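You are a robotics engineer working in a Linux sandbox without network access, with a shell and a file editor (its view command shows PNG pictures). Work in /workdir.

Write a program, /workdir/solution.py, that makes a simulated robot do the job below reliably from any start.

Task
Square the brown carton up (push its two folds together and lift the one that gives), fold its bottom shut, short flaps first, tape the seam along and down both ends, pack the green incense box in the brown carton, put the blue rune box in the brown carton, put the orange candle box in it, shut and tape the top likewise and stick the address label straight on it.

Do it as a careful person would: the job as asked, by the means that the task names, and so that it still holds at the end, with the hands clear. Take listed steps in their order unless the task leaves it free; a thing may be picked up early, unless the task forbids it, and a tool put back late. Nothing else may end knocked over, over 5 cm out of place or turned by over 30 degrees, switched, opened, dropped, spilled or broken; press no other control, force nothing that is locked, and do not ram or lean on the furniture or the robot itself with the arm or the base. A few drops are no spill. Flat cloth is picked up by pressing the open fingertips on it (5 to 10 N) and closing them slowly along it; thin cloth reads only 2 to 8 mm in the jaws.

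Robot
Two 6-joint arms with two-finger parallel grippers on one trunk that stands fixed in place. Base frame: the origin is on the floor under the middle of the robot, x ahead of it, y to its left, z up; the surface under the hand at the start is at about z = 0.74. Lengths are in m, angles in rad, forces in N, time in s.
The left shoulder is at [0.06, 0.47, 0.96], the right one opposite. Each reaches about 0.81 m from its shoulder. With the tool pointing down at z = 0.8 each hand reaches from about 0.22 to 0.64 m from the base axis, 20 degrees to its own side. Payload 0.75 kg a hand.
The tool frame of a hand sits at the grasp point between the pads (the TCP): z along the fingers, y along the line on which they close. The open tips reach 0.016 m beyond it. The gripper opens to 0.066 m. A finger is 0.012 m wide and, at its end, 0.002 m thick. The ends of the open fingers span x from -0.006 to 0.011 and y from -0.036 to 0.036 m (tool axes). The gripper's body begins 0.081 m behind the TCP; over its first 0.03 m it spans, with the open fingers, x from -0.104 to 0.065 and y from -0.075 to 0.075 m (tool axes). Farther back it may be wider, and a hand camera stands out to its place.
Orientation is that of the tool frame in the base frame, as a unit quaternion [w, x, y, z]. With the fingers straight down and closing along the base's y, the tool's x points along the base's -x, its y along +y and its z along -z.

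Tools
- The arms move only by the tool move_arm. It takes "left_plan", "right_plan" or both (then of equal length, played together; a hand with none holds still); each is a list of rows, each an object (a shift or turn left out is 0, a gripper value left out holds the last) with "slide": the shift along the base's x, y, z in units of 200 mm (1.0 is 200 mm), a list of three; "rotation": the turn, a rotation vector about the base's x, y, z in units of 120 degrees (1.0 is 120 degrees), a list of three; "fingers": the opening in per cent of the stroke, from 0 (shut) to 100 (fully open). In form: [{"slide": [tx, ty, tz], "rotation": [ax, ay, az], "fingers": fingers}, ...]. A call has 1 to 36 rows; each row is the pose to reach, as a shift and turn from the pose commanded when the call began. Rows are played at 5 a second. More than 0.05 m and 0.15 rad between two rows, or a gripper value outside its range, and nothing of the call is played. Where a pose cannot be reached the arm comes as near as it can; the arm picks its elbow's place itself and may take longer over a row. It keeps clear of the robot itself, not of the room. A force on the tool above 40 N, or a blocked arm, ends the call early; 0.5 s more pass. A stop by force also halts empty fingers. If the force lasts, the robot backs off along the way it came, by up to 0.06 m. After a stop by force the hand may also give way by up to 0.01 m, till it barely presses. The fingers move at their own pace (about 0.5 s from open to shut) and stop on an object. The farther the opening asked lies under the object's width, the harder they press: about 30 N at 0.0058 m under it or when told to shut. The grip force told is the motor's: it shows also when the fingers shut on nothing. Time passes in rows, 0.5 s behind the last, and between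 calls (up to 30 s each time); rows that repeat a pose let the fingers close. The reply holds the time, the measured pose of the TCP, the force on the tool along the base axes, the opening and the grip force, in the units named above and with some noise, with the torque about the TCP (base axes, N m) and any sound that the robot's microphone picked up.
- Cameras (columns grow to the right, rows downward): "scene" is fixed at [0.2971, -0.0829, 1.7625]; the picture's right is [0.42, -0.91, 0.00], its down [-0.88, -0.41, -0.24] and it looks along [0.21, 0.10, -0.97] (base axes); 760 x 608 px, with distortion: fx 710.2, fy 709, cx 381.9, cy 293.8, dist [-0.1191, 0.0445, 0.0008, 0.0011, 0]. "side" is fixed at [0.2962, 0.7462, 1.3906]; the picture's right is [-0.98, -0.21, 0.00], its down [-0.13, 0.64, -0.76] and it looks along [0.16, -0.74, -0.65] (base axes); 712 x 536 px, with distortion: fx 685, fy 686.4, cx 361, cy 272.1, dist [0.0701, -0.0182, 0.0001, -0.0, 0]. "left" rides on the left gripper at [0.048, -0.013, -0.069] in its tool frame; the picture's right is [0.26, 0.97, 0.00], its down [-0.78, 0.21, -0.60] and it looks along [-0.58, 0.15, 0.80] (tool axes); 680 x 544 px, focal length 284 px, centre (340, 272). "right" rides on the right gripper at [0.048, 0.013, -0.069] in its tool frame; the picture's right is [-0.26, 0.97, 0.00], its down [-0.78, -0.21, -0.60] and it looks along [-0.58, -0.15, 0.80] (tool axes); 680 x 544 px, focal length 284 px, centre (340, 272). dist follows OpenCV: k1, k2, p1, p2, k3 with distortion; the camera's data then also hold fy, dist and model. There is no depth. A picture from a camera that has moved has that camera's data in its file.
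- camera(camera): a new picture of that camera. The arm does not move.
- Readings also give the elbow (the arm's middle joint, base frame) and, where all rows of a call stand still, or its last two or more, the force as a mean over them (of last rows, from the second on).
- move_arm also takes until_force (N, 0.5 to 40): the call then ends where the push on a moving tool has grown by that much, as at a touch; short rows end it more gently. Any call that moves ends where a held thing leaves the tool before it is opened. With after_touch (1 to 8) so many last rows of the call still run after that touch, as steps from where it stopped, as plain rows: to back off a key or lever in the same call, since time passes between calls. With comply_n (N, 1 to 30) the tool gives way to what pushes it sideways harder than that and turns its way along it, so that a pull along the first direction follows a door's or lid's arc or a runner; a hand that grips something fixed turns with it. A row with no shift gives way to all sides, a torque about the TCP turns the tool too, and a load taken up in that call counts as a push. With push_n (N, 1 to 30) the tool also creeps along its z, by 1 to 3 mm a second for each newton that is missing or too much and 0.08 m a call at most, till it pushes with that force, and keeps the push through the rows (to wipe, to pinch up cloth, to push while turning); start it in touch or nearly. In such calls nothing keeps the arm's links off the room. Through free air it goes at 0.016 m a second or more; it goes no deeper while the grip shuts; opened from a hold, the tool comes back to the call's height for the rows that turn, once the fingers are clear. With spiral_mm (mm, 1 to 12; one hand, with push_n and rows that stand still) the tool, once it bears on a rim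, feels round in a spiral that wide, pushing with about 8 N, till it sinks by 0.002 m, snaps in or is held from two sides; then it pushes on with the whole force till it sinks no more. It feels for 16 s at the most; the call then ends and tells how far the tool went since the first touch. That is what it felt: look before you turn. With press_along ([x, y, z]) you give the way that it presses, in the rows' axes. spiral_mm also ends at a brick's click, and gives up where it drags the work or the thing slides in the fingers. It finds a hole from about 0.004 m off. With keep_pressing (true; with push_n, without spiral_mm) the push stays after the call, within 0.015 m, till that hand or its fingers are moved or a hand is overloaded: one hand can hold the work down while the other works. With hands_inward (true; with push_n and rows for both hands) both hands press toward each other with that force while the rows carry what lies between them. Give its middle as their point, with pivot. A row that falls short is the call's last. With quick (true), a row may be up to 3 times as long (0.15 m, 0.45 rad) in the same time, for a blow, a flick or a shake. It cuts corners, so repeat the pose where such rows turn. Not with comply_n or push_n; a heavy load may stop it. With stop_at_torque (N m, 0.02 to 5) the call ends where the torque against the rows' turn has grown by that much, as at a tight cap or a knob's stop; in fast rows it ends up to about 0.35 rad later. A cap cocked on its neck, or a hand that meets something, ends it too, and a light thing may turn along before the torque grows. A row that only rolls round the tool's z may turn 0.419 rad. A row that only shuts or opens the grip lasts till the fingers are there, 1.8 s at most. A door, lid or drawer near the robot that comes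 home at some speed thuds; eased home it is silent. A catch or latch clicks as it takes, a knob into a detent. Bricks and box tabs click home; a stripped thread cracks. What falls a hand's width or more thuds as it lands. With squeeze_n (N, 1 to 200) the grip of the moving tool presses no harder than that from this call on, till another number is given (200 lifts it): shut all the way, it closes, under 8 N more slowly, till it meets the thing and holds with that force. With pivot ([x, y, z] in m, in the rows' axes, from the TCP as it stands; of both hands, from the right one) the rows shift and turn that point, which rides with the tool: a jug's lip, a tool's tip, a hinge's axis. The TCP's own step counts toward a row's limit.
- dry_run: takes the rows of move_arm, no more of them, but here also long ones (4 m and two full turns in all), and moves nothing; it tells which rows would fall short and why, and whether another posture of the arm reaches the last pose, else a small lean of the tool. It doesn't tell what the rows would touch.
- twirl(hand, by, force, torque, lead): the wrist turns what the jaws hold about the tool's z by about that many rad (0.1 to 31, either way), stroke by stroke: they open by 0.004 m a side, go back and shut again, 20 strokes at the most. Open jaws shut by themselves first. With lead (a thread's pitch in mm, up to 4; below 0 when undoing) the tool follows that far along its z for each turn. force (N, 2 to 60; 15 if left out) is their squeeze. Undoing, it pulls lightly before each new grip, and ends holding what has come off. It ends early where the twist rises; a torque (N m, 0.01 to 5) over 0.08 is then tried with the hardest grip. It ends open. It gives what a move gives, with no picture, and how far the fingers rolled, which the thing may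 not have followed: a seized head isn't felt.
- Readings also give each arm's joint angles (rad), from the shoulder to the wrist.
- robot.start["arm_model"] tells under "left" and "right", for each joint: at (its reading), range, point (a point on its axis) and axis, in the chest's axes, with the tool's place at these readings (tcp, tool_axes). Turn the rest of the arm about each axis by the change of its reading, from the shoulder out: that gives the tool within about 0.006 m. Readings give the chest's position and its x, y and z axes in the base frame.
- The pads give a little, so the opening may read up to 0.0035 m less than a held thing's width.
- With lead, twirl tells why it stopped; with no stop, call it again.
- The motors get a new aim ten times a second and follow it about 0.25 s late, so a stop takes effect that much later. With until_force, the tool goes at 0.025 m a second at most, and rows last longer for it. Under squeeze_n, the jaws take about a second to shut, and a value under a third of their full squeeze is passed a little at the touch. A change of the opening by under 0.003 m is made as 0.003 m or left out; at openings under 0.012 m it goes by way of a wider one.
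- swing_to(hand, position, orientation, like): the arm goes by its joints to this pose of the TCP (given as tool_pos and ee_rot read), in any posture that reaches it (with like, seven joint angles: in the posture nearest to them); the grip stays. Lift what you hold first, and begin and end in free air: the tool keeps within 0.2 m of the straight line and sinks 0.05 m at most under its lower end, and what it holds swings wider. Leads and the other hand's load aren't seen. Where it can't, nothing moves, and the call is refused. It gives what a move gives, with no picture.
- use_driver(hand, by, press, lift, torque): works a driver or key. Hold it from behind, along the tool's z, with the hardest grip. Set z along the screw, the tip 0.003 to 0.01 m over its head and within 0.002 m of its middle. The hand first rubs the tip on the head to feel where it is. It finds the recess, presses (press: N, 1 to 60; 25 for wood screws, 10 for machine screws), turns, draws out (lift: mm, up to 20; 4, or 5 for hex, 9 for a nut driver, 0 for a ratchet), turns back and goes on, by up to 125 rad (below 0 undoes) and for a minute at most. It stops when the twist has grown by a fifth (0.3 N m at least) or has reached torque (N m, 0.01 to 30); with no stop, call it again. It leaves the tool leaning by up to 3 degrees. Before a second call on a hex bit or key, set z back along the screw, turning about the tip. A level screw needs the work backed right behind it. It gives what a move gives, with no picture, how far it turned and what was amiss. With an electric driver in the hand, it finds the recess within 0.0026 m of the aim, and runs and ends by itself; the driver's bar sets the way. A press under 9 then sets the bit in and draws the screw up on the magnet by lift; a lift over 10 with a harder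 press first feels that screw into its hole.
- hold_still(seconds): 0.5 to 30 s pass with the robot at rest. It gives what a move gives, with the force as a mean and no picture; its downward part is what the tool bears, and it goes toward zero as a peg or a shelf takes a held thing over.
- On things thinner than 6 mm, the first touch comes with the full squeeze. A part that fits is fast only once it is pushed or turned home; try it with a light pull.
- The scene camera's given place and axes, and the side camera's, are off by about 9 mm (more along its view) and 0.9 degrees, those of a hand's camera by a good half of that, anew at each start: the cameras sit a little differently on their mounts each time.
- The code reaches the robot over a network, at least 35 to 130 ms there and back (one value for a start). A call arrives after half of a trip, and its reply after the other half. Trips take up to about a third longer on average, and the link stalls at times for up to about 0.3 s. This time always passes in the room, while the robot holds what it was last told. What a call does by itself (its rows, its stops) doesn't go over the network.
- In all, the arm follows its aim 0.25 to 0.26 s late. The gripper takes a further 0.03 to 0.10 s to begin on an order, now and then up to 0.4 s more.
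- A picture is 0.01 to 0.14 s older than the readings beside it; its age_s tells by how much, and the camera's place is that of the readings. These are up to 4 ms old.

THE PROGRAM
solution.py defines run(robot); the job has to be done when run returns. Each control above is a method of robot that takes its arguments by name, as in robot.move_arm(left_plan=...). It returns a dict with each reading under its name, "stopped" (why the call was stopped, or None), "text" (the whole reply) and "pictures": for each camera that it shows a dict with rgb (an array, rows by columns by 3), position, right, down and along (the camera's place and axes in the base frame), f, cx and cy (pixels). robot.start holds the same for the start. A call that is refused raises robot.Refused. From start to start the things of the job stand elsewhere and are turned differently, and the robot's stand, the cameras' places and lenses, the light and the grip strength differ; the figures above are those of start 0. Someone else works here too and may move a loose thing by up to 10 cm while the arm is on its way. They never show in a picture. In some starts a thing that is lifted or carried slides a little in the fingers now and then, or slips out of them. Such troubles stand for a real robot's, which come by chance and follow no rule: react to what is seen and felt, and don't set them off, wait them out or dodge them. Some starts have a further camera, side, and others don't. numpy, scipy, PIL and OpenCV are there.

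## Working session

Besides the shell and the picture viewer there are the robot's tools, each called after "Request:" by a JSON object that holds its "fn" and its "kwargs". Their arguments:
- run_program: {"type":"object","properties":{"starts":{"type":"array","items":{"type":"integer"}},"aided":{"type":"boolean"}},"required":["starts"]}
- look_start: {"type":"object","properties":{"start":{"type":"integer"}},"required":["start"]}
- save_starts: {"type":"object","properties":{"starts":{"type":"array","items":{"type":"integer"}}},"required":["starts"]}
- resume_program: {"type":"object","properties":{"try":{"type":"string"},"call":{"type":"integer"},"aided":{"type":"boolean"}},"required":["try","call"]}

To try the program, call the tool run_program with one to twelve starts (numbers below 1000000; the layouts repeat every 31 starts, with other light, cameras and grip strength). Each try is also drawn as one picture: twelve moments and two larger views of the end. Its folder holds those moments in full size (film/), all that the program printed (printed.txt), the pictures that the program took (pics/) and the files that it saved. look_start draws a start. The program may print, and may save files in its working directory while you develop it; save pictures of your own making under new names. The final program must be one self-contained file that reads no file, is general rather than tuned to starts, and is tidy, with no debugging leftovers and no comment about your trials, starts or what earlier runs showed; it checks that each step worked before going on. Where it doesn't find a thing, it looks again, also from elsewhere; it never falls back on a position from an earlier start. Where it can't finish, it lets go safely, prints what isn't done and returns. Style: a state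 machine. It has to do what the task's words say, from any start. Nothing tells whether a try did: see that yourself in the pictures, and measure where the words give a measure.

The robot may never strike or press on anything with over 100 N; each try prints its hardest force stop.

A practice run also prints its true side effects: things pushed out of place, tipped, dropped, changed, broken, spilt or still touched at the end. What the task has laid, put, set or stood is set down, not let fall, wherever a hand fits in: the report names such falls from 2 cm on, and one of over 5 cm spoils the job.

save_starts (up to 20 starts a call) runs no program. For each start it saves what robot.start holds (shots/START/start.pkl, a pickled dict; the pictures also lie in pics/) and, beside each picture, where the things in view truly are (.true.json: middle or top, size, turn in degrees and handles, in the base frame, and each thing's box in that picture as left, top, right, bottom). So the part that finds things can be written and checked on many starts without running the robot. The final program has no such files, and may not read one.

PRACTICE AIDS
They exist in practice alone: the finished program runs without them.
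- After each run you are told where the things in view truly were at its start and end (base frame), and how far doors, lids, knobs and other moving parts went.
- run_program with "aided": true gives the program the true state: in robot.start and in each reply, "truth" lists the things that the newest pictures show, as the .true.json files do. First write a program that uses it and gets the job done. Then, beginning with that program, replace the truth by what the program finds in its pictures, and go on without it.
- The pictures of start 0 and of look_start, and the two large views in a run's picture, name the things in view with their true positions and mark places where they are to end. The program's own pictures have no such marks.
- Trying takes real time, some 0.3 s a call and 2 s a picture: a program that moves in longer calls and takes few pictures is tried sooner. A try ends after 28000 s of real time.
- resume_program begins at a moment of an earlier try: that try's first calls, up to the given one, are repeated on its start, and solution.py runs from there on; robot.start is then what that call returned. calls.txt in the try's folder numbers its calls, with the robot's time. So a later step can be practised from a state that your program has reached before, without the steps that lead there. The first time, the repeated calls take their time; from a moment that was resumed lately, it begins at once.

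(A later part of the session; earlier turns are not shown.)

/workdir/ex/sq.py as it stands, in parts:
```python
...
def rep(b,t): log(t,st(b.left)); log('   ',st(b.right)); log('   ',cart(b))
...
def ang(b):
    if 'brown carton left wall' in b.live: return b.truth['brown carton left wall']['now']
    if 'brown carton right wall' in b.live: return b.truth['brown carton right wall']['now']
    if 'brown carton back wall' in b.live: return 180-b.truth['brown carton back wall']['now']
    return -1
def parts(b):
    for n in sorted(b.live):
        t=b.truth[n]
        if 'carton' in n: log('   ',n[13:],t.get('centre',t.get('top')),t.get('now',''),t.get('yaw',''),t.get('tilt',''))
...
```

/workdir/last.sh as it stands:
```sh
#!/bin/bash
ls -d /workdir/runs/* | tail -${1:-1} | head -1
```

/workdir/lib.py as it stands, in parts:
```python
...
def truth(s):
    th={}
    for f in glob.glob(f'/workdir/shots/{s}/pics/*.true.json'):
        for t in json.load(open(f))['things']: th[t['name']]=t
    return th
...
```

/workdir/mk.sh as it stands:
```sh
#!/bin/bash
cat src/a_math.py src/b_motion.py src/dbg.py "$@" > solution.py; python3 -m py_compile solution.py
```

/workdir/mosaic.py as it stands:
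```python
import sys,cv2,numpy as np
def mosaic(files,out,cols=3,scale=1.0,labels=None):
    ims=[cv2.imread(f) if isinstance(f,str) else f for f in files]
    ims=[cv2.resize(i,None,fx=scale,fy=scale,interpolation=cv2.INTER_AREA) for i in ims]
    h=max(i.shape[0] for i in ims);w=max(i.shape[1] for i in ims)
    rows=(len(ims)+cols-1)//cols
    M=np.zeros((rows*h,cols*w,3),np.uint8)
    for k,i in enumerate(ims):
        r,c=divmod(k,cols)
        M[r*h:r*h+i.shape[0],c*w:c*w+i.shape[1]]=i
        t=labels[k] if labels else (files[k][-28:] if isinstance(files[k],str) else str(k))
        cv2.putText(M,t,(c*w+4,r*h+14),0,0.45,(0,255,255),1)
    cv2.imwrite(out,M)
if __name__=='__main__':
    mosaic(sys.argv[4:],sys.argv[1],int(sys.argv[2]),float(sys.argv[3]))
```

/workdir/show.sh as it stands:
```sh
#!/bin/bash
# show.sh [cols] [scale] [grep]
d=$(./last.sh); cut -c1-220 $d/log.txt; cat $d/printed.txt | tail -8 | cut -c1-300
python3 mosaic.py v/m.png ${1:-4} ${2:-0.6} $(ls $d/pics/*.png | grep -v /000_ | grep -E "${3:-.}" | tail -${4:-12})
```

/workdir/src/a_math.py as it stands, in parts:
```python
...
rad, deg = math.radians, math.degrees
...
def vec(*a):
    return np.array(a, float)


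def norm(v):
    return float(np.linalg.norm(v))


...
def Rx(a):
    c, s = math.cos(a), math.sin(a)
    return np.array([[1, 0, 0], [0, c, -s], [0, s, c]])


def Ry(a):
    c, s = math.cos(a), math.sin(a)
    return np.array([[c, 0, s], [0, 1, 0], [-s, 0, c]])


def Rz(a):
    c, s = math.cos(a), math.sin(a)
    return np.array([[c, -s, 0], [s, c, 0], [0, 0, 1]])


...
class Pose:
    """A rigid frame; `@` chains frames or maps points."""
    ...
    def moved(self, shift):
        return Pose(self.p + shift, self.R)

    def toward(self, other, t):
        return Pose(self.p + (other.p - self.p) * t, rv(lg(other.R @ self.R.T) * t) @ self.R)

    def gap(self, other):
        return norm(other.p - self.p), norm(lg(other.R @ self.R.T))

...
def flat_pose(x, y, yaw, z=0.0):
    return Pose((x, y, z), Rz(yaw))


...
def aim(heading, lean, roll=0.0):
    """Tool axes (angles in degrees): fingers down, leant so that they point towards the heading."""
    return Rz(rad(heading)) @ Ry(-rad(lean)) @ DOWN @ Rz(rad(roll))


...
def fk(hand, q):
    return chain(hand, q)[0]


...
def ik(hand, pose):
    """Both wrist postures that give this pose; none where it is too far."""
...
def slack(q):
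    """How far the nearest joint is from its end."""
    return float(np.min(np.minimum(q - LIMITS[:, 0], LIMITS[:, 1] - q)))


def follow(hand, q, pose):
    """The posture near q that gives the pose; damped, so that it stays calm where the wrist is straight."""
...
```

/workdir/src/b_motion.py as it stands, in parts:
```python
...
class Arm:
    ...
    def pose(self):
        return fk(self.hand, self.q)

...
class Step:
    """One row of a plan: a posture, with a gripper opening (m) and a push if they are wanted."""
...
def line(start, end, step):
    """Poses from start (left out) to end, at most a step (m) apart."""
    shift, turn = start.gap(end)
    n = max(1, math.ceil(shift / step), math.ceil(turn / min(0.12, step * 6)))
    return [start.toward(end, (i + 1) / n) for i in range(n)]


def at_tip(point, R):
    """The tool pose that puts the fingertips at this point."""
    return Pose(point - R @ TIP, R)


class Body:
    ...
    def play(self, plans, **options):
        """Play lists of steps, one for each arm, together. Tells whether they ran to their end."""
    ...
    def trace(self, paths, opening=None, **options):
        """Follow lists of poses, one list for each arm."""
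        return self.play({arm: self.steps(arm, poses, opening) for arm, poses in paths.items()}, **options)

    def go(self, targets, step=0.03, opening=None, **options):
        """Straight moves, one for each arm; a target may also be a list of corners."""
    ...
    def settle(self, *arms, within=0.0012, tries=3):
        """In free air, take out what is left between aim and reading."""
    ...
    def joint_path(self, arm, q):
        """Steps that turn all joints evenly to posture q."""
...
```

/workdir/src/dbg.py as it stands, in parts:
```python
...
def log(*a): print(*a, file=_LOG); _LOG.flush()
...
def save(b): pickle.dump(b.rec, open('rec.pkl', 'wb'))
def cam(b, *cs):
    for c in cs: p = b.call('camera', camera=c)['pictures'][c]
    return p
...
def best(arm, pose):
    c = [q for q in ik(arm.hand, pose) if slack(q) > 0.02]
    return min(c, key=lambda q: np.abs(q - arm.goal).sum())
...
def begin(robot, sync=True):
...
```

```bash
cd /workdir && ./show.sh 3 0.6 . 6
```

```text
press th(d)=9.3 eL [1. 3. 0.] eR [-1.  4. -0.] 2.0 65, 0.035, 0.742] yaw -90.0 tilt 0 lw=2 
lift th(d)=12.7 eL [1. 3. 0.] eR [-0.  4.  0.] 5.2 65, 0.035, 0.742] yaw -90.0 tilt 0 lw=5 
24 th(d)=25.5 eL [1. 3. 0.] eR [-0.  3.  2.] 23.8 5, 0.035, 0.742] yaw -90.0 tilt 0 lw=23 
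80 th(d)=79.1 eL [2. 4. 0.] eR [ 2. -3.  2.] 79.3 5, 0.035, 0.742] yaw -90.0 tilt 0 lw=79 
130 th(d)=132.5 eL [-4. -2. -1.] eR [1. 1. 3.] 132.4 , 0.035, 0.742] yaw -90.0 tilt 0 lw=132 
135 th(d)=135.2 eL [1. 2. 0.] eR [ 1. -0.  2.] 135.0 , 0.035, 0.742] yaw -90.0 tilt 0 lw=135 
ease th(d)=105.8 eL [ 1.  2. -1.] eR [ 2. -0.  3.] 105.8 , 0.035, 0.742] yaw -90.0 tilt 0 lw=105 
ease th(d)=96.1 eL [ 4.  5. -0.] eR [ 1. -1.  1.] 96.1 5, 0.035, 0.742] yaw -90.0 tilt 0 lw=96 
ease th(d)=89.3 eL [2. 1. 1.] eR [-0. -1. -0.] 89.6 5, 0.035, 0.742] yaw -90.0 tilt 0 lw=89 
free l tip=[464 138 745] err=[-0.9 -0.2  0. ] rot=[-0.1  0.3  0.1] F=[ 7. -4. -6.] w=0.0
    r tip=[ 465 -157  912] err=[ 0.4 -0.5 -1.1] rot=[-0.2  0.1  0.1] F=[ 8.  7. -1.] w=0.0
    #25 C~[0.465, 0.035, 0.742] yaw -90.0 tilt 0 lw=81 
#28 C=[0.464, -0.007, 0.742] yaw -89.0 tilt 0 lw=81 rw=81  81.3
     [0.464, -0.007, 0.742]  -89.0 0
    back bottom flap [0.376, -0.031, 0.894] 0.0  
    back wall [0.465, -0.03, 0.894] 98.7  
    inside [0.42, -0.008, 0.818]  -89.0 
    left bottom flap [0.378, 0.092, 0.818] 0.0  
    left top flap [0.548, 0.095, 0.818] 0.0  
    left wall [0.463, 0.093, 0.818] 81.3  
    right bottom flap [0.382, -0.132, 0.817] -0.0  
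    right top flap [0.551, -0.129, 0.817] -0.0  
    right wall [0.467, -0.13, 0.818] 81.3  
[ 27.0003  18.0871 119.7296 -62.4502 -36.9418 -10.0348]
[ 16.5494  16.457  122.558  -74.0308 -45.053   -7.0602]
squeeze l tip=[455  73 816] err=[-11.2 -13.8   1.1] rot=[-0.4  0.4 -1.4] F=[-5.  4.  3.] w=65.9
    r tip=[ 463 -136  816] err=[-7.5 10.8  0.7] rot=[ 0.1 -0.2  1.1] F=[-4. -4.  3.] w=65.9
    #36 C=[0.48, -0.019, 0.779] yaw -79.0 tilt 20 lw=59 rw=59 
half l tip=[434  85 898] err=[-12.8 -16.9   5.1] rot=[-1.1  0.5 -1.3] F=[-6.  3.  2.] w=65.9
    r tip=[ 439 -119  896] err=[-10.   12.8   4.3] rot=[0.8 0.1 1.4] F=[-9. -3.  1.] w=65.9
    #37 C=[0.449, 0.03, 0.765] yaw -88.0 tilt 12 lw=61 rw=61 
turned l tip=[417  96 887] err=[-10.  -20.2  11.5] rot=[-1.9  0.  -0.8] F=[-8.  3.  5.] w=65.6
    r tip=[ 419 -104  880] err=[-8.3 13.1  4.7] rot=[ 1.1 -0.1  1.1] F=[-7. -4.  2.] w=65.9
    #39 C=[0.42, 0.092, 0.777] yaw -104.0 tilt 19 lw=31 rw=31 
down l tip=[418  95 880] err=[ -9.2 -21.7  15.4] rot=[-2.3 -0.1 -1. ] F=[-7.  3.  8.] w=65.3
    r tip=[ 421 -106  871] err=[-5.5 10.6  6.2] rot=[ 1.5 -0.3  0.8] F=[-7. -6.  3.] w=65.9
    #40 C=[0.422, 0.097, 0.776] yaw -103.0 tilt 18 lw=27 rw=27 
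ease l tip=[418  95 879] err=[ -8.5 -22.1  14.6] rot=[-2.5 -0.6 -1.2] F=[-5. -5.  8.] w=65.1
    r tip=[ 428 -115  866] err=[0.8 1.7 1.4] rot=[ 0.8 -0.6  0.1] F=[-7. -2.  2.] w=65.9
    #42 C=[0.423, 0.095, 0.771] yaw -103.0 tilt 15 lw=30 rw=30 
     [0.417, 0.092, 0.742]  -104.0 0
    back bottom flap [0.307, 0.019, 0.859] 0.0  
    back top flap [0.479, -0.025, 0.859] 0.1  
    back wall [0.393, -0.003, 0.859] 130.7  
    front bottom flap [0.331, 0.114, 0.742] 1.0  
    inside [0.374, 0.103, 0.818]  -104.0 
    left bottom flap [0.351, 0.174, 0.802] 0.0  
    left top flap [0.515, 0.131, 0.802] 0.0  
    left wall [0.433, 0.152, 0.802] 49.3  
    right bottom flap [0.295, -0.042, 0.799] 0.1  
    right top flap [0.46, -0.084, 0.8] 1.4  
    right wall [0.377, -0.064, 0.799] 49.3  
```

View /workdir/v/m.png

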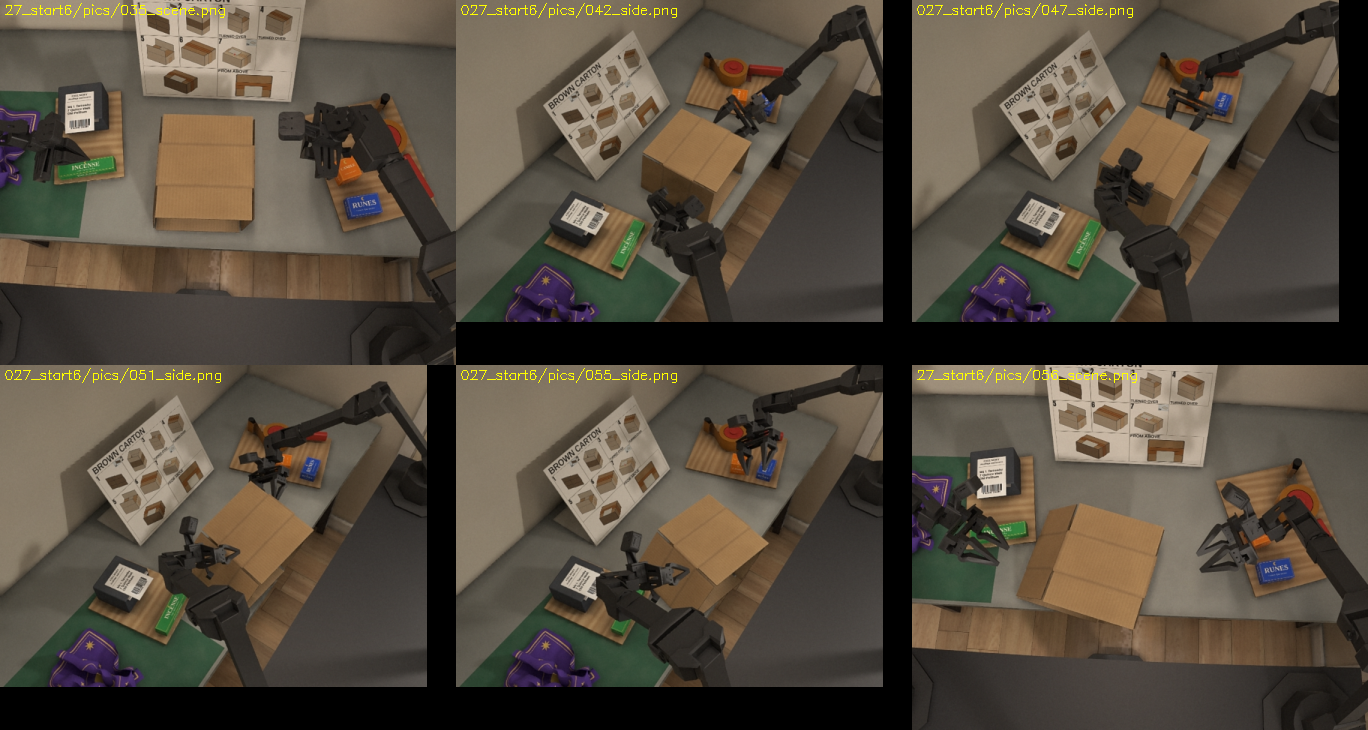

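```bash
cd /workdir && cat >> ex/sq.py <<'EOF'
def flap_grip(a,al,h,beta,s=0.055):
    """tool in the lying carton's frame (origin: centre of walls; flaps toward -x)"""
    return Pose((-0.0475,0.11175*a.side,0))@Pose(R=Rz(-a.side*rad(beta)))@Pose((-s,0,h),aim(0,90-al))
def stand(b,K0,K1,al=25,h=0.015,beta=22,foot=0.1265):
    L,R=b.left,b.right; A=(L,R)
    def back(a,d): T=K0@flap_grip(a,al,h,0); return T.moved(-T.R[:,2]*d)
    for a in A:
        q=best(a,back(a,0.06).moved(Z*0.08)); log(np.degrees(q)); b.play({a:b.joint_path(a,q)})
    b.go({a:back(a,0.06) for a in A},opening=0.04); b.settle(L,R); cam(b,'side')
    b.go({a:back(a,0) for a in A},0.015); rep(b,'at')
    b.play({a:[Step(a.goal,0.0)]*2 for a in A}); rep(b,'grip')
    def mid(u):
        K=K0.toward(K1,u); t=u*math.pi/2
        K.p[2]=0.74+0.0785*math.cos(t)+foot*math.sin(t)+0.01
        return K
    def do(seq,name): b.trace({a:[K@flap_grip(a,al,h,bb) for K,bb in seq] for a in A}); rep(b,name)
    do([(K0.toward(mid(0),u),0) for u in(0.5,1)]+[(mid(u),beta*min(1,2*u)) for u in np.linspace(0,0.5,9)[1:]],'half'); cam(b,'side')
    do([(mid(u),beta) for u in np.linspace(0.5,1,9)[1:]],'turned'); log([np.degrees(a.q).round() for a in A])
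    b.settle(L,R); rep(b,'settled')
    do([(mid(1).toward(K1,u),beta) for u in(0.3,0.6,0.8,1)],'down'); cam(b,'side')
    b.play({a:[Step(a.goal,0.066)]*2 for a in A}); rep(b,'open')
    b.go({a:[a.aim.moved(-a.aim.R[:,2]*0.045),at_tip(vec(0.35,0.25*a.side,1.02),aim(-50*a.side,10))] for a in A}); cam(b,'side','scene'); parts(b)
EOF
cat > ex/e15.py <<'EOF'
def run(robot):
    b=begin(robot); L,R=b.left,b.right
    cam(b,'side','scene')
    t=b.truth['brown carton back wall']; yaw=rad(b.truth['brown carton inside']['yaw']+90)
    K0=flat_pose(t['centre'][0],t['centre'][1]+0.075*math.cos(rad(ang(b))),yaw,0.8185)
    K1=Pose((0.43,0,0.74+0.1265),Ry(rad(90)))
    stand(b,K0,K1)
    save(b)
EOF
./mk.sh ex/sq.py ex/e15.py; sed -n 24,31p runs/027_start6/calls.txt | cut -c1-150
```

```text
24 41.8 s move_arm
25 43.4 s move_arm
26 45.7 s move_arm
27 45.8 s camera
28 45.9 s camera
29 50.2 s move_arm
30 54.4 s move_arm
31 55.9 s move_arm
```

Request:
{"fn": "resume_program", "kwargs": {"try": "027_start6", "call": 28, "aided": true}}

```text
start 6: the program ran to its end; ended at 69 s after 22 calls; force stops 0; side effects: order carton back bottom is still touched; picture: runs/028_start6/film.png
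truly, at the start (base frame, m): brown carton middle [0.465, 0.035, 0.742], turned -90.0 degrees; green incense box middle [0.488, 0.293, 0.762], turned -78.0 degrees; brown carton inside top [0.42, 0.035, 0.818], turned -90.0 degrees; blue rune box middle [0.417, -0.432, 0.765], turned -78.0 degrees; orange candle box middle [0.508, -0.388, 0.774], turned -67.0 degrees; address label middle [0.622, 0.315, 0.824], turned -81.0 degrees; brown carton back bottom flap middle [0.376, -0.115, 0.751], turned to 0.0 degrees (shut 90.0, open 0.0); brown carton left bottom flap middle [0.38, 0.07, 0.748], turned to 0.0 degrees (shut 90.0, open 0.0); brown carton front bottom flap middle [0.376, 0.035, 0.742], turned to 0.0 degrees (shut 90.0, open 0.0); brown carton back wall middle [0.465, -0.115, 0.751], turned to 178.0 degrees (shut 90.0, open 0.0); brown carton left wall middle [0.465, 0.07, 0.748], turned to 2.0 degrees (shut 90.0, open 0.0); brown carton left top flap middle [0.55, 0.07, 0.748], turned to 0.0 degrees (shut 90.0, open 0.0); brown carton back top flap middle [0.554, -0.115, 0.751], turned to 0.0 degrees (shut 90.0, open 0.0); brown carton front top flap middle [0.554, 0.035, 0.742], turned to 0.0 degrees (shut 90.0, open 0.0); order board middle [0.587, 0.309, 0.744], turned -81.0 degrees
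truly, at the end (base frame, m): brown carton middle [0.42, 0.013, 0.835], turned -94.0 degrees; green incense box middle [0.488, 0.293, 0.762], turned -78.0 degrees; brown carton inside top [0.449, 0.011, 0.918], turned -94.0 degrees; blue rune box middle [0.417, -0.432, 0.765], turned -78.0 degrees; orange candle box middle [0.508, -0.388, 0.774], turned -67.0 degrees; address label middle [0.622, 0.315, 0.824], turned -81.0 degrees; brown carton left bottom flap middle [0.431, 0.116, 0.949], turned to -9.8 degrees (shut 90.0, open 0.0); brown carton right bottom flap middle [0.412, -0.118, 0.947], turned to -6.8 degrees (shut 90.0, open 0.0); brown carton back bottom flap middle [0.475, -0.021, 1.0], turned to -0.0 degrees (shut 90.0, open 0.0); brown carton right wall middle [0.468, -0.118, 0.883], turned to 78.1 degrees (shut 90.0, open 0.0); brown carton left wall middle [0.485, 0.105, 0.884], turned to 78.1 degrees (shut 90.0, open 0.0); brown carton back wall middle [0.532, -0.025, 0.932], turned to 101.9 degrees (shut 90.0, open 0.0); brown carton front bottom flap middle [0.363, 0.018, 0.902], turned to 0.4 degrees (shut 90.0, open 0.0); brown carton right top flap middle [0.523, -0.122, 0.818], turned to -0.0 degrees (shut 90.0, open 0.0); brown carton left top flap middle [0.539, 0.101, 0.819], turned to 0.0 degrees (shut 90.0, open 0.0); brown carton back top flap middle [0.59, -0.03, 0.865], turned to 0.0 degrees (shut 90.0, open 0.0)
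truly, parts that move: brown carton back bottom flap turns from 90 (shut) to 0 (open) degrees: 0 at the start, 0 to 0 on the way, -0 at the end; brown carton left bottom flap turns from 90 (shut) to 0 (open) degrees: 0 at the start, -22.4 to 1.8 on the way, -9.8 at the end; brown carton front bottom flap turns from 90 (shut) to 0 (open) degrees: 0 at the start, 0 to 0.4 on the way, 0.4 at the end; brown carton back wall turns from 90 (shut) to 0 (open) degrees: 178 at the start, 45 to 178 on the way, 101.9 at the end; brown carton left wall turns from 90 (shut) to 0 (open) degrees: 2 at the start, 2 to 135 on the way, 78.1 at the end; brown carton left top flap turns from 90 (shut) to 0 (open) degrees: 0 at the start, 0 to 0 on the way, 0 at the end; brown carton back top flap turns from 90 (shut) to 0 (open) degrees: 0 at the start, 0 to 0 on the way, 0 at the end; brown carton front top flap turns from 90 (shut) to 0 (open) degrees: 0 at the start, 0 to 0 on the way, 0 at the end
```

```bash
cd /workdir && ./show.sh 3 0.6 . 6
```

```text
[ 80.3296  20.5842 110.3344 104.3891 -67.6632 -53.8623]
[ 78.296   13.8691 121.5331  99.9319 -63.8407 -49.7382]
at l tip=[373  89 824] err=[-0.6 -2.4 -0.1] rot=[ 0.  -0.2  0.1] F=[-2.  5.  4.] w=40.0
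    r tip=[ 378 -132  824] err=[-0.4  0.2 -0.4] rot=[ 0.2 -0.1  0.1] F=[-2. -5.  3.] w=40.0
    #12 C=[0.464, -0.007, 0.742] yaw -89.0 tilt 0 lw=81 rw=81 
grip l tip=[375  90 824] err=[ 0.8 -1.7 -0.7] rot=[-0.1 -0.1  0.2] F=[-2.  4.  4.] w=2.4
    r tip=[ 378 -131  824] err=[ 0.4  0.7 -0.1] rot=[ 0.3 -0.2  0.2] F=[-2. -6.  4.] w=2.4
    #13 C=[0.467, -0.018, 0.742] yaw -89.0 tilt 0 lbf=1 lw=89 rw=89 
half l tip=[397 115 966] err=[ -7.6 -15.7   3.1] rot=[-0.5 -1.3 -1.6] F=[-6. -4. -2.] w=3.4
    r tip=[ 402 -140  964] err=[-9.8 16.9  1.9] rot=[1.8 0.2 0.4] F=[-6.  4. -2.] w=3.5
    #14 C=[0.411, -0.012, 0.845] yaw -89.0 tilt 40 lbf=-22 lw=88 rbf=-21 rw=88 
16 STOP stopped in row 7 (right hand): the arm was blocked; the commanded pose is now the measured one
turned l tip=[432 116 990] err=[0. 0. 0.] rot=[0. 0. 0.] F=[  6. -14.   2.] w=9.6
    r tip=[ 431 -125  990] err=[0. 0. 0.] rot=[0. 0. 0.] F=[ 8. 15.  0.] w=4.2
    #16 C=[0.416, -0.013, 0.865] yaw -90.0 tilt 54 lbf=-7 lw=91 rbf=-11 rw=91 
[array([  45.,   26.,   63.,  175.,  -83., -150.]), array([  44.,   25.,   65.,  177.,  -82., -151.])]
settled l tip=[432 116 990] err=[0. 0. 0.] rot=[0. 0. 0.] F=[  6. -14.   2.] w=9.6
    r tip=[ 431 -125  990] err=[0. 0. 0.] rot=[0. 0. 0.] F=[ 8. 15.  0.] w=4.2
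    #16 C=[0.416, -0.013, 0.865] yaw -90.0 tilt 54 lbf=-7 lw=91 rbf=-11 rw=91 
down l tip=[431 115 991] err=[ -79.1 -127.2   27.7] rot=[-11.5 -12.1 -17.4] F=[  8. -15.   2.] w=8.5
    r tip=[ 432 -125  990] err=[-78.3 117.6  26.5] rot=[ 12.3 -11.3  16.9] F=[ 8. 16.  0.] w=4.2
    #17 C=[0.418, -0.012, 0.865] yaw -90.0 tilt 53 lbf=-6 lw=91 rbf=-10 rw=91 
open l tip=[443 132 989] err=[ -67.4 -109.8   26. ] rot=[ -9.  -12.6 -16.8] F=[ 7. -7.  1.] w=65.9
    r tip=[ 439 -141  988] err=[-71.  101.   25.2] rot=[ 10.  -11.   16.2] F=[ 1.  1. -2.] w=65.9
    #19 C=[0.42, 0.013, 0.835] yaw -94.0 tilt 50 lbf=-9 lw=78 rbf=-6 rw=78 
     [0.42, 0.013, 0.835]  -94.0 50
    back bottom flap [0.475, -0.021, 1.0] -0.0  
    back top flap [0.59, -0.03, 0.865] 0.0  
    back wall [0.532, -0.025, 0.932] 101.9  
    front bottom flap [0.363, 0.018, 0.902] 0.4  
    inside [0.449, 0.011, 0.918]  -94.0 
    left bottom flap [0.431, 0.116, 0.949] -9.8  
    left top flap [0.539, 0.101, 0.819] 0.0  
    left wall [0.485, 0.105, 0.884] 78.1  
    right bottom flap [0.412, -0.118, 0.947] -6.8  
    right top flap [0.523, -0.122, 0.818] -0.0  
    right wall [0.468, -0.118, 0.883] 78.1  
```

View /workdir/v/m.png

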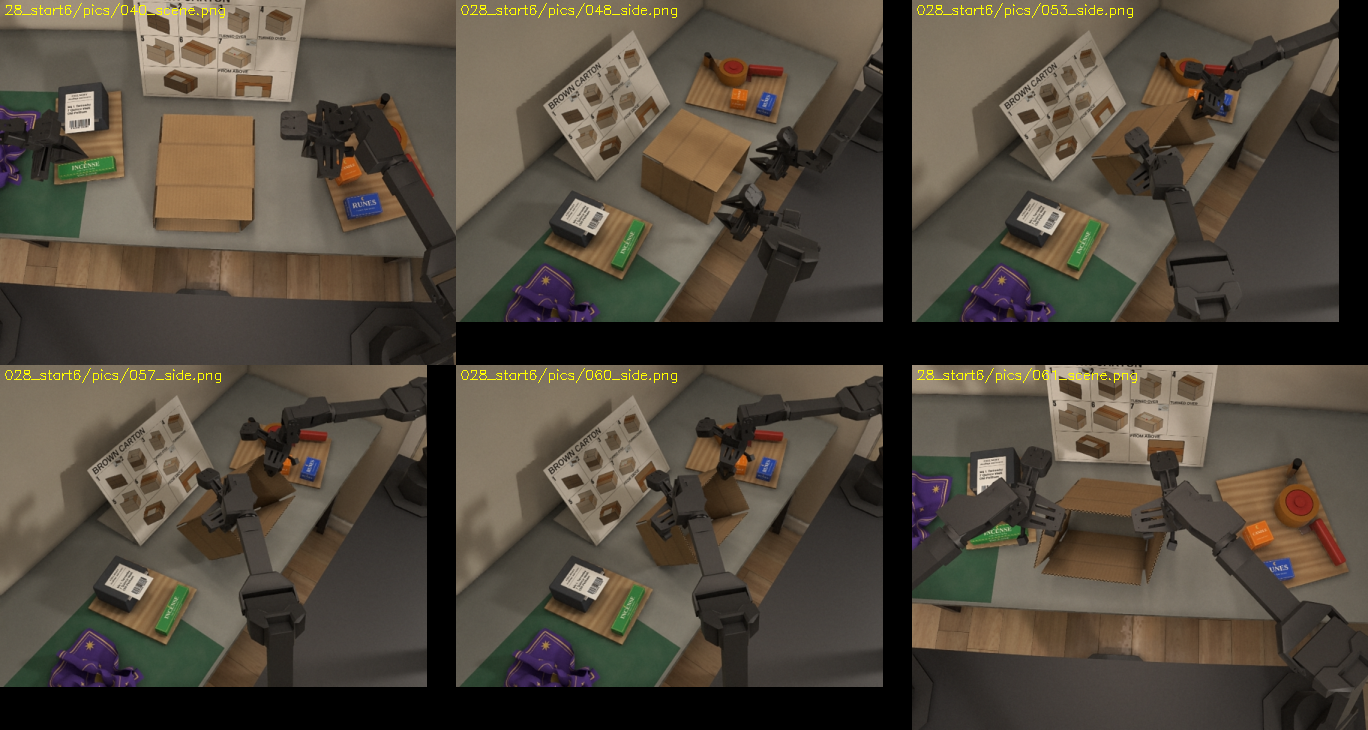

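```bash
cd /workdir && cat >> src/dbg.py <<'EOF'
def branch(arm,poses):
    """first posture from which the whole path can be followed best"""
    out=[]
    for q0 in ik(arm.hand,poses[0]):
        q=q0; s=slack(q); e=0
        for a,c in zip(poses,poses[1:]):
            for p in line(a,c,0.03):
                q=follow(arm.hand,q,p); s=min(s,slack(q)); g=fk(arm.hand,q).gap(p); e=max(e,g[0]+0.2*g[1])
        out.append((min(s,0.25)-100*max(0,e-0.001)-0.02*np.abs(q0-arm.goal).sum(),s,e,q0,q))
    out.sort(key=lambda x:-x[0]); log(arm.hand,'branch slack %.2f err %.4f'%out[0][1:3],np.degrees(out[0][3]).round(),np.degrees(out[0][4]).round())
    return out[0][3]
EOF
python3 - <<'EOF'
s=open('/workdir/ex/sq.py').read()
s=s.replace("q=best(a,back(a,0.06).moved(Z*0.08)); log(np.degrees(q)); b.play","q=branch(a,[back(a,0.06).moved(Z*0.08),back(a,0),K0.toward(K1,0.5).moved(Z*0.04)@flap_grip(a,al,h,beta),K1.moved(Z*0.01)@flap_grip(a,al,h,beta)]); b.play")
open('/workdir/ex/sq.py','w').write(s)
EOF
./mk.sh ex/sq.py ex/e15.py
```

```text
(no output)
```

Request:
{"fn": "resume_program", "kwargs": {"try": "027_start6", "call": 28, "aided": true}}

```text
start 6: the program crashed; ended at 48 s after 4 calls; force stops 0; side effects: none; picture: runs/029_start6/film.png
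truly, at the start (base frame, m): brown carton middle [0.465, 0.035, 0.742], turned -90.0 degrees; green incense box middle [0.488, 0.293, 0.762], turned -78.0 degrees; brown carton inside top [0.42, 0.035, 0.818], turned -90.0 degrees; blue rune box middle [0.417, -0.432, 0.765], turned -78.0 degrees; orange candle box middle [0.508, -0.388, 0.774], turned -67.0 degrees; address label middle [0.622, 0.315, 0.824], turned -81.0 degrees; brown carton back bottom flap middle [0.376, -0.115, 0.751], turned to 0.0 degrees (shut 90.0, open 0.0); brown carton left bottom flap middle [0.38, 0.07, 0.748], turned to 0.0 degrees (shut 90.0, open 0.0); brown carton front bottom flap middle [0.376, 0.035, 0.742], turned to 0.0 degrees (shut 90.0, open 0.0); brown carton back wall middle [0.465, -0.115, 0.751], turned to 178.0 degrees (shut 90.0, open 0.0); brown carton left wall middle [0.465, 0.07, 0.748], turned to 2.0 degrees (shut 90.0, open 0.0); brown carton left top flap middle [0.55, 0.07, 0.748], turned to 0.0 degrees (shut 90.0, open 0.0); brown carton back top flap middle [0.554, -0.115, 0.751], turned to 0.0 degrees (shut 90.0, open 0.0); brown carton front top flap middle [0.554, 0.035, 0.742], turned to 0.0 degrees (shut 90.0, open 0.0); order board middle [0.587, 0.309, 0.744], turned -81.0 degrees
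truly, at the end (base frame, m): brown carton middle [0.464, -0.007, 0.742], turned -89.0 degrees; green incense box middle [0.488, 0.293, 0.762], turned -78.0 degrees; blue rune box middle [0.417, -0.432, 0.765], turned -78.0 degrees; orange candle box middle [0.508, -0.388, 0.774], turned -67.0 degrees; address label middle [0.622, 0.315, 0.824], turned -81.0 degrees; brown carton left wall middle [0.463, 0.093, 0.818], turned to 81.3 degrees (shut 90.0, open 0.0); brown carton right wall middle [0.467, -0.13, 0.818], turned to 81.3 degrees (shut 90.0, open 0.0); brown carton left top flap middle [0.548, 0.095, 0.818], turned to 0.0 degrees (shut 90.0, open 0.0); brown carton left bottom flap middle [0.378, 0.092, 0.818], turned to 0.0 degrees (shut 90.0, open 0.0); brown carton right bottom flap middle [0.382, -0.132, 0.817], turned to -0.0 degrees (shut 90.0, open 0.0); brown carton right top flap middle [0.551, -0.129, 0.817], turned to -0.0 degrees (shut 90.0, open 0.0); brown carton back wall middle [0.465, -0.03, 0.894], turned to 98.7 degrees (shut 90.0, open 0.0); order board middle [0.587, 0.309, 0.744], turned -81.0 degrees; brown carton back bottom flap middle [0.376, -0.031, 0.894], turned to 0.0 degrees (shut 90.0, open 0.0); brown carton back top flap middle [0.554, -0.028, 0.894], turned to 0.0 degrees (shut 90.0, open 0.0); label feeder middle [0.647, 0.319, 0.786], turned -81.0 degrees
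truly, parts that move: brown carton back bottom flap turns from 90 (shut) to 0 (open) degrees: 0 at the start, 0 to 0 on the way, 0 at the end; brown carton left bottom flap turns from 90 (shut) to 0 (open) degrees: 0 at the start, 0 to 0 on the way, 0 at the end; brown carton front bottom flap turns from 90 (shut) to 0 (open) degrees: 0 at the start, 0 to 0 on the way, 0 at the end; brown carton back wall turns from 90 (shut) to 0 (open) degrees: 178 at the start, 98.7 to 178 on the way, 98.7 at the end; brown carton left wall turns from 90 (shut) to 0 (open) degrees: 2 at the start, 2 to 81.3 on the way, 81.3 at the end; brown carton left top flap turns from 90 (shut) to 0 (open) degrees: 0 at the start, 0 to 0 on the way, 0 at the end; brown carton back top flap turns from 90 (shut) to 0 (open) degrees: 0 at the start, 0 to 0 on the way, 0 at the end; brown carton front top flap turns from 90 (shut) to 0 (open) degrees: 0 at the start, 0 to 0 on the way, 0 at the end
Traceback (most recent call last):
  File "solution.py", line 570, in run
    t=b.truth['brown carton back wall']; yaw=rad(b.truth['brown carton inside']['yaw']+90)
                                                 ~~~~~~~^^^^^^^^^^^^^^^^^^^^^^^
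KeyError: 'brown carton inside'
```

```bash
cd /workdir && ./show.sh 3 0.6 . 6
```

```text
  File "<frozen runpy>", line 203, in _run_module_as_main
  File "<frozen runpy>", line 88, in _run_code
  File "solution.py", line 570, in run
    t=b.truth['brown carton back wall']; yaw=rad(b.truth['brown carton inside']['yaw']+90)
                                                 ~~~~~~~^^^^^^^^^^^^^^^^^^^^^^^
KeyError: 'brown carton inside'
```

View /workdir/v/m.png

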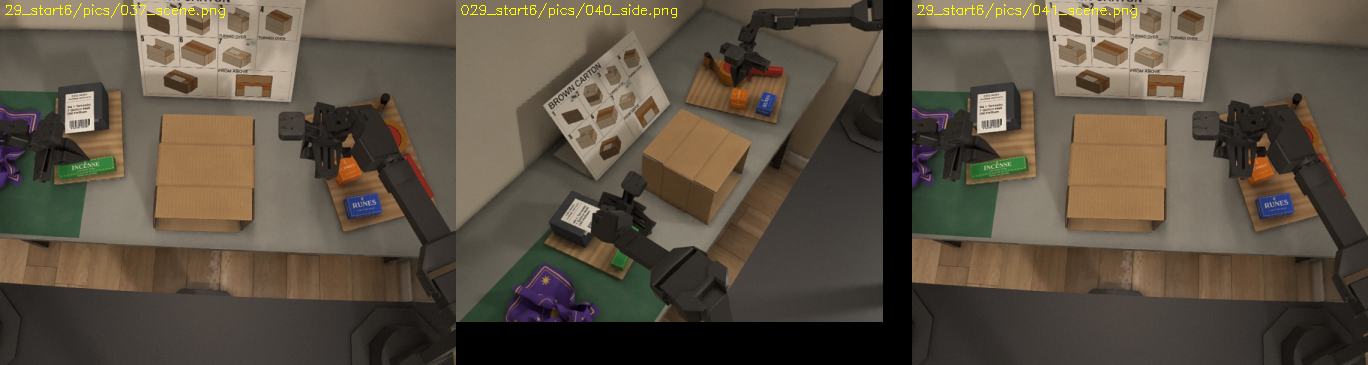

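```bash
cd /workdir && cat > src/c_things.py <<'EOF'


# ------------------------------------------------------------------ things

TABLE = 0.74
LENGTH, WIDTH, HEIGHT, BOARD, FLAP = 0.22, 0.15, 0.101, 0.0035, 0.075
WALLS = ("front", "left", "back", "right")
HINGE = {"front": 0.0513, "back": 0.0513, "left": 0.0472, "right": 0.0472}
LYING = np.column_stack([Y, Z, X])


class Block:
    """A box shape: the pose of its middle and its size."""

    def __init__(self, pose, size, name=""):
        self.pose, self.half, self.name = pose, np.asarray(size, float) / 2, name

    def distance(self, points):
        """Signed distance of points from its surface."""
        d = np.abs((points - self.pose.p) @ self.pose.R) - self.half
        return np.linalg.norm(np.maximum(d, 0), axis=-1) + np.minimum(d.max(axis=-1), 0)

    def corners(self):
        return self.pose @ (self.half * np.array([[a, b, c] for a in (-1, 1) for b in (-1, 1) for c in (-1, 1)]))


class Carton:
    """The carton, about the middle of its walls: x along it to the left wall, y to the back wall, z to the top."""

    def __init__(self, pose, skew=90.0, flaps=None):
        self.pose, self.skew = pose, skew
        self.flaps = dict(flaps or {})      # degrees folded, by (wall, +1 top or -1 bottom)

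    def wall_frames(self):
        """For each wall its width and a frame on its inner face, with x along it and y pointing out."""
        across = vec(-math.cos(rad(self.skew)), math.sin(rad(self.skew)), 0)
        table = {"front": (-across * WIDTH / 2, -X, LENGTH), "back": (across * WIDTH / 2, X, LENGTH),
                 "left": (X * LENGTH / 2, -across, WIDTH), "right": (-X * LENGTH / 2, across, WIDTH)}
        return {wall: (self.pose @ Pose(p, np.column_stack([x, np.cross(Z, x), Z])), width)
                for wall, (p, x, width) in table.items()}

    def plates(self):
        plates = {}
        for wall, (frame, width) in self.wall_frames().items():
            plates[wall] = Block(frame @ Pose(Y * BOARD / 2), (width, BOARD, HEIGHT), "carton")
            for end in (1, -1):
                hinge = frame @ Pose(Z * end * HINGE[wall], Rx(end * rad(self.flaps.get((wall, end), 0.0))))
                plates[wall, end] = Block(hinge @ Pose((0, BOARD / 2, end * FLAP / 2)), (width - 0.004, BOARD, FLAP), "carton")
        return plates
EOF
cat >> src/dbg.py <<'EOF'
def true_carton(b,quiet=False):
    T={n:b.truth[n] for n in b.live}; th=None; flaps={}; pts={}
    for n,t in T.items():
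        w=n.split()
        if n=='brown carton': pts['front']=t['centre']
        elif n.startswith('brown carton') and w[-1]=='wall': pts[w[2]]=t['centre']; th=180-t['now'] if w[2]=='back' else t['now']
        elif n.startswith('brown carton') and w[-1]=='flap': k=(w[2],1 if w[3]=='top' else -1); flaps[k]=t['now']; pts[k]=t['centre']
    old=getattr(b,'tc',None)
    if th is None: th=old.skew if old else 90
    if old: flaps={**old.flaps,**flaps}
    if len(pts)<3: log('carton not seen'); return old
    c=Carton(Pose(),th,flaps); P=c.plates(); a=np.array([P[k].pose.p for k in pts]); d=np.array(list(pts.values()))
    R=Rotation.align_vectors(d-d.mean(0),a-a.mean(0))[0].as_matrix(); c.pose=Pose(d.mean(0)-R@a.mean(0),R); b.tc=c
    if not quiet: log(f"#{len(b.rec)} TC {np.round(c.pose.p*1e3)} head {deg(c.pose.yaw):.1f} z {np.round(R[:,2],2)} skew {th:.1f} rms {np.abs(c.pose@a-d).max()*1e3:.1f}",' '.join(f"{k[0][0]}{'bt'[k[1]>0]}{'=' if k in pts else '~'}{v:.0f}" for k,v in sorted(flaps.items(),key=lambda x:(x[0][1],x[0][0])) if abs(v)>2))
    return c
EOF
sed -i 's#src/b_motion.py src/dbg.py#src/b_motion.py src/c_things.py src/dbg.py#' mk.sh
sed -i 's/; parts(b)$/; true_carton(b)/' ex/sq.py
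cat > ex/e15.py <<'EOF'
def run(robot):
    b=begin(robot); L,R=b.left,b.right
    cam(b,'side','scene'); c=true_carton(b)
    K0=flat_pose(c.pose.p[0],c.pose.p[1],c.pose.yaw-rad(90),0.8185)
    K1=Pose((0.43,0,0.74+0.1265),Ry(rad(90)))
    stand(b,K0,K1)
    save(b)
EOF
./mk.sh ex/sq.py ex/e15.py
```

```text
(no output)
```

Request:
{"fn": "resume_program", "kwargs": {"try": "027_start6", "call": 28, "aided": true}}

```text
start 6: the program ran to its end; ended at 79 s after 25 calls; force stops 0; side effects: none; picture: runs/030_start6/film.png
truly, at the start (base frame, m): brown carton middle [0.465, 0.035, 0.742], turned -90.0 degrees; green incense box middle [0.488, 0.293, 0.762], turned -78.0 degrees; brown carton inside top [0.42, 0.035, 0.818], turned -90.0 degrees; blue rune box middle [0.417, -0.432, 0.765], turned -78.0 degrees; orange candle box middle [0.508, -0.388, 0.774], turned -67.0 degrees; address label middle [0.622, 0.315, 0.824], turned -81.0 degrees; brown carton back bottom flap middle [0.376, -0.115, 0.751], turned to 0.0 degrees (shut 90.0, open 0.0); brown carton left bottom flap middle [0.38, 0.07, 0.748], turned to 0.0 degrees (shut 90.0, open 0.0); brown carton front bottom flap middle [0.376, 0.035, 0.742], turned to 0.0 degrees (shut 90.0, open 0.0); brown carton back wall middle [0.465, -0.115, 0.751], turned to 178.0 degrees (shut 90.0, open 0.0); brown carton left wall middle [0.465, 0.07, 0.748], turned to 2.0 degrees (shut 90.0, open 0.0); brown carton left top flap middle [0.55, 0.07, 0.748], turned to 0.0 degrees (shut 90.0, open 0.0); brown carton back top flap middle [0.554, -0.115, 0.751], turned to 0.0 degrees (shut 90.0, open 0.0); brown carton front top flap middle [0.554, 0.035, 0.742], turned to 0.0 degrees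 (shut 90.0, open 0.0); order board middle [0.587, 0.309, 0.744], turned -81.0 degrees
truly, at the end (base frame, m): brown carton middle [0.352, 0.001, 0.866], turned -88.0 degrees; green incense box middle [0.488, 0.293, 0.762], turned -78.0 degrees; brown carton inside top [0.428, 0.004, 0.911], turned -88.0 degrees; blue rune box middle [0.417, -0.432, 0.765], turned -78.0 degrees; orange candle box middle [0.508, -0.388, 0.774], turned -67.0 degrees; address label middle [0.622, 0.315, 0.824], turned -81.0 degrees; brown carton right bottom flap middle [0.432, -0.116, 0.951], turned to -7.9 degrees (shut 90.0, open 0.0); brown carton left bottom flap middle [0.425, 0.118, 0.951], turned to -7.9 degrees (shut 90.0, open 0.0); brown carton right wall middle [0.433, -0.111, 0.866], turned to 87.5 degrees (shut 90.0, open 0.0); brown carton left wall middle [0.425, 0.113, 0.866], turned to 87.5 degrees (shut 90.0, open 0.0); brown carton front bottom flap middle [0.352, 0.001, 0.955], turned to 0.3 degrees (shut 90.0, open 0.0); brown carton right top flap middle [0.432, -0.111, 0.782], turned to -0.0 degrees (shut 90.0, open 0.0); brown carton left top flap middle [0.425, 0.113, 0.782], turned to 0.0 degrees (shut 90.0, open 0.0); brown carton back bottom flap middle [0.505, 0.0, 0.955], turned to 0.0 degrees (shut 90.0, open 0.0); brown carton back wall middle [0.505, 0.0, 0.866], turned to 92.5 degrees (shut 90.0, open 0.0); brown carton front top flap middle [0.352, 0.001, 0.778], turned to 0.0 degrees (shut 90.0, open 0.0)
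truly, parts that move: brown carton back bottom flap turns from 90 (shut) to 0 (open) degrees: 0 at the start, 0 to 0 on the way, 0 at the end; brown carton left bottom flap turns from 90 (shut) to 0 (open) degrees: 0 at the start, -20.6 to 1.4 on the way, -7.9 at the end; brown carton front bottom flap turns from 90 (shut) to 0 (open) degrees: 0 at the start, 0 to 0.3 on the way, 0.3 at the end; brown carton back wall turns from 90 (shut) to 0 (open) degrees: 178 at the start, 91 to 178 on the way, 92.5 at the end; brown carton left wall turns from 90 (shut) to 0 (open) degrees: 2 at the start, 2 to 89 on the way, 87.5 at the end; brown carton left top flap turns from 90 (shut) to 0 (open) degrees: 0 at the start, 0 to 0 on the way, 0 at the end; brown carton back top flap turns from 90 (shut) to 0 (open) degrees: 0 at the start, 0 to 0.2 on the way, 0.2 at the end; brown carton front top flap turns from 90 (shut) to 0 (open) degrees: 0 at the start, 0 to 0 on the way, 0 at the end
```

```bash
cd /workdir && ./show.sh 3 0.6 . 6
```

```text
#4 TC [465. -18. 818.] head 91.0 z [ 1.    0.02 -0.  ] skew 81.3 rms 0.6 
left branch slack 0.44 err 0.0001 [ 80.  21. 110. -76.  68. 126.] [ 30.  41.  50.  31. 101.  28.]
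right branch slack 0.44 err 0.0000 [ 78.  14. 121. -80.  64. 130.] [ 30.  41.  50.  31. 101.  28.]
at l tip=[375  90 824] err=[ 0.8 -2.1 -0.7] rot=[ 0.1 -0.1 -0. ] F=[-3.  5.  3.] w=40.0
    r tip=[ 378 -133  823] err=[ 0.5 -1.2 -1.4] rot=[ 0.1  0.3 -0.1] F=[-3. -5.  4.] w=40.0
    #12 C=[0.464, -0.007, 0.742] yaw -89.0 tilt 0 lw=81 rw=81 
grip l tip=[376  90 824] err=[ 2.3 -2.1 -0.7] rot=[-0.1 -0.1 -0. ] F=[-2.  2.  4.] w=2.4
    r tip=[ 379 -132  823] err=[ 1.6 -0.2 -1.3] rot=[ 0.6 -0.1 -0.1] F=[-2. -4.  4.] w=2.4
    #13 C=[0.466, -0.018, 0.742] yaw -89.0 tilt 0 lw=89 rw=89 
half l tip=[388 116 959] err=[-1.6 -1.7 -1.7] rot=[ 0.3  0.5 -0.1] F=[-6.  4. -1.] w=2.4
    r tip=[ 389 -137  956] err=[-2.5  0.4 -3.5] rot=[-0.3  0.4 -0.3] F=[-6. -4. -2.] w=2.4
    #14 C=[0.389, -0.009, 0.837] yaw -89.0 tilt 45 lbf=-20 lw=89 rbf=-19 rw=89 
turned l tip=[435 126 960] err=[-0.7 -1.4 -2.2] rot=[ 0.4  0.3 -0.2] F=[-13.   6.  -4.] w=2.4
    r tip=[ 436 -129  960] err=[-0.4 -1.3 -3. ] rot=[-0.7  0.5 -0.3] F=[-12.  -6.  -3.] w=2.6
    #16 C=[0.35, -0.002, 0.874] yaw -88.0 tilt 90 lbf=-19 lw=87 rbf=-19 rw=87 
[array([ 30.,  41.,  50.,  31., 101.,  28.]), array([ 30.,  41.,  50.,  31., 101.,  28.])]
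settled l tip=[436 128 963] err=[-0.1  0.7  0.2] rot=[-0.2 -0.   0.1] F=[14. -6.  0.] w=2.4
    r tip=[ 437 -127  963] err=[1.2 0.1 0.1] rot=[ 0.   0.1 -0.4] F=[ 7.  4. -1.] w=2.6
    #19 C=[0.352, 0.0, 0.876] yaw -88.0 tilt 90 lbf=-19 lw=87 rbf=-20 rw=87 
down l tip=[436 128 956] err=[-0.5  0.3  3.7] rot=[-0.2 -0.3 -0.2] F=[ 4. -2.  3.] w=2.4
    r tip=[ 436 -128  952] err=[-0.1 -0.6 -0.6] rot=[ 0.2  0.2 -0.4] F=[12.  6.  6.] w=2.6
    #20 C=[0.351, 0.0, 0.867] yaw -88.0 tilt 90 lbf=-20 lw=87 rbf=-19 rw=87 
open l tip=[436 127 956] err=[-0.4 -0.4  3.2] rot=[-0.2 -0.5 -0.3] F=[ 1.  1. -0.] w=65.8
    r tip=[ 435 -129  952] err=[-1.5 -1.4 -0.7] rot=[-0.   0.5 -0.2] F=[-7. -4. -2.] w=65.9
    #22 C=[0.352, 0.001, 0.866] yaw -88.0 tilt 90 lbf=-7 lw=87 rbf=-7 rw=87 
#25 TC [429.   1. 866.] head 92.0 z [ 0.  0. -1.] skew 87.5 rms 0.6 lb=-8 rb=-8
```

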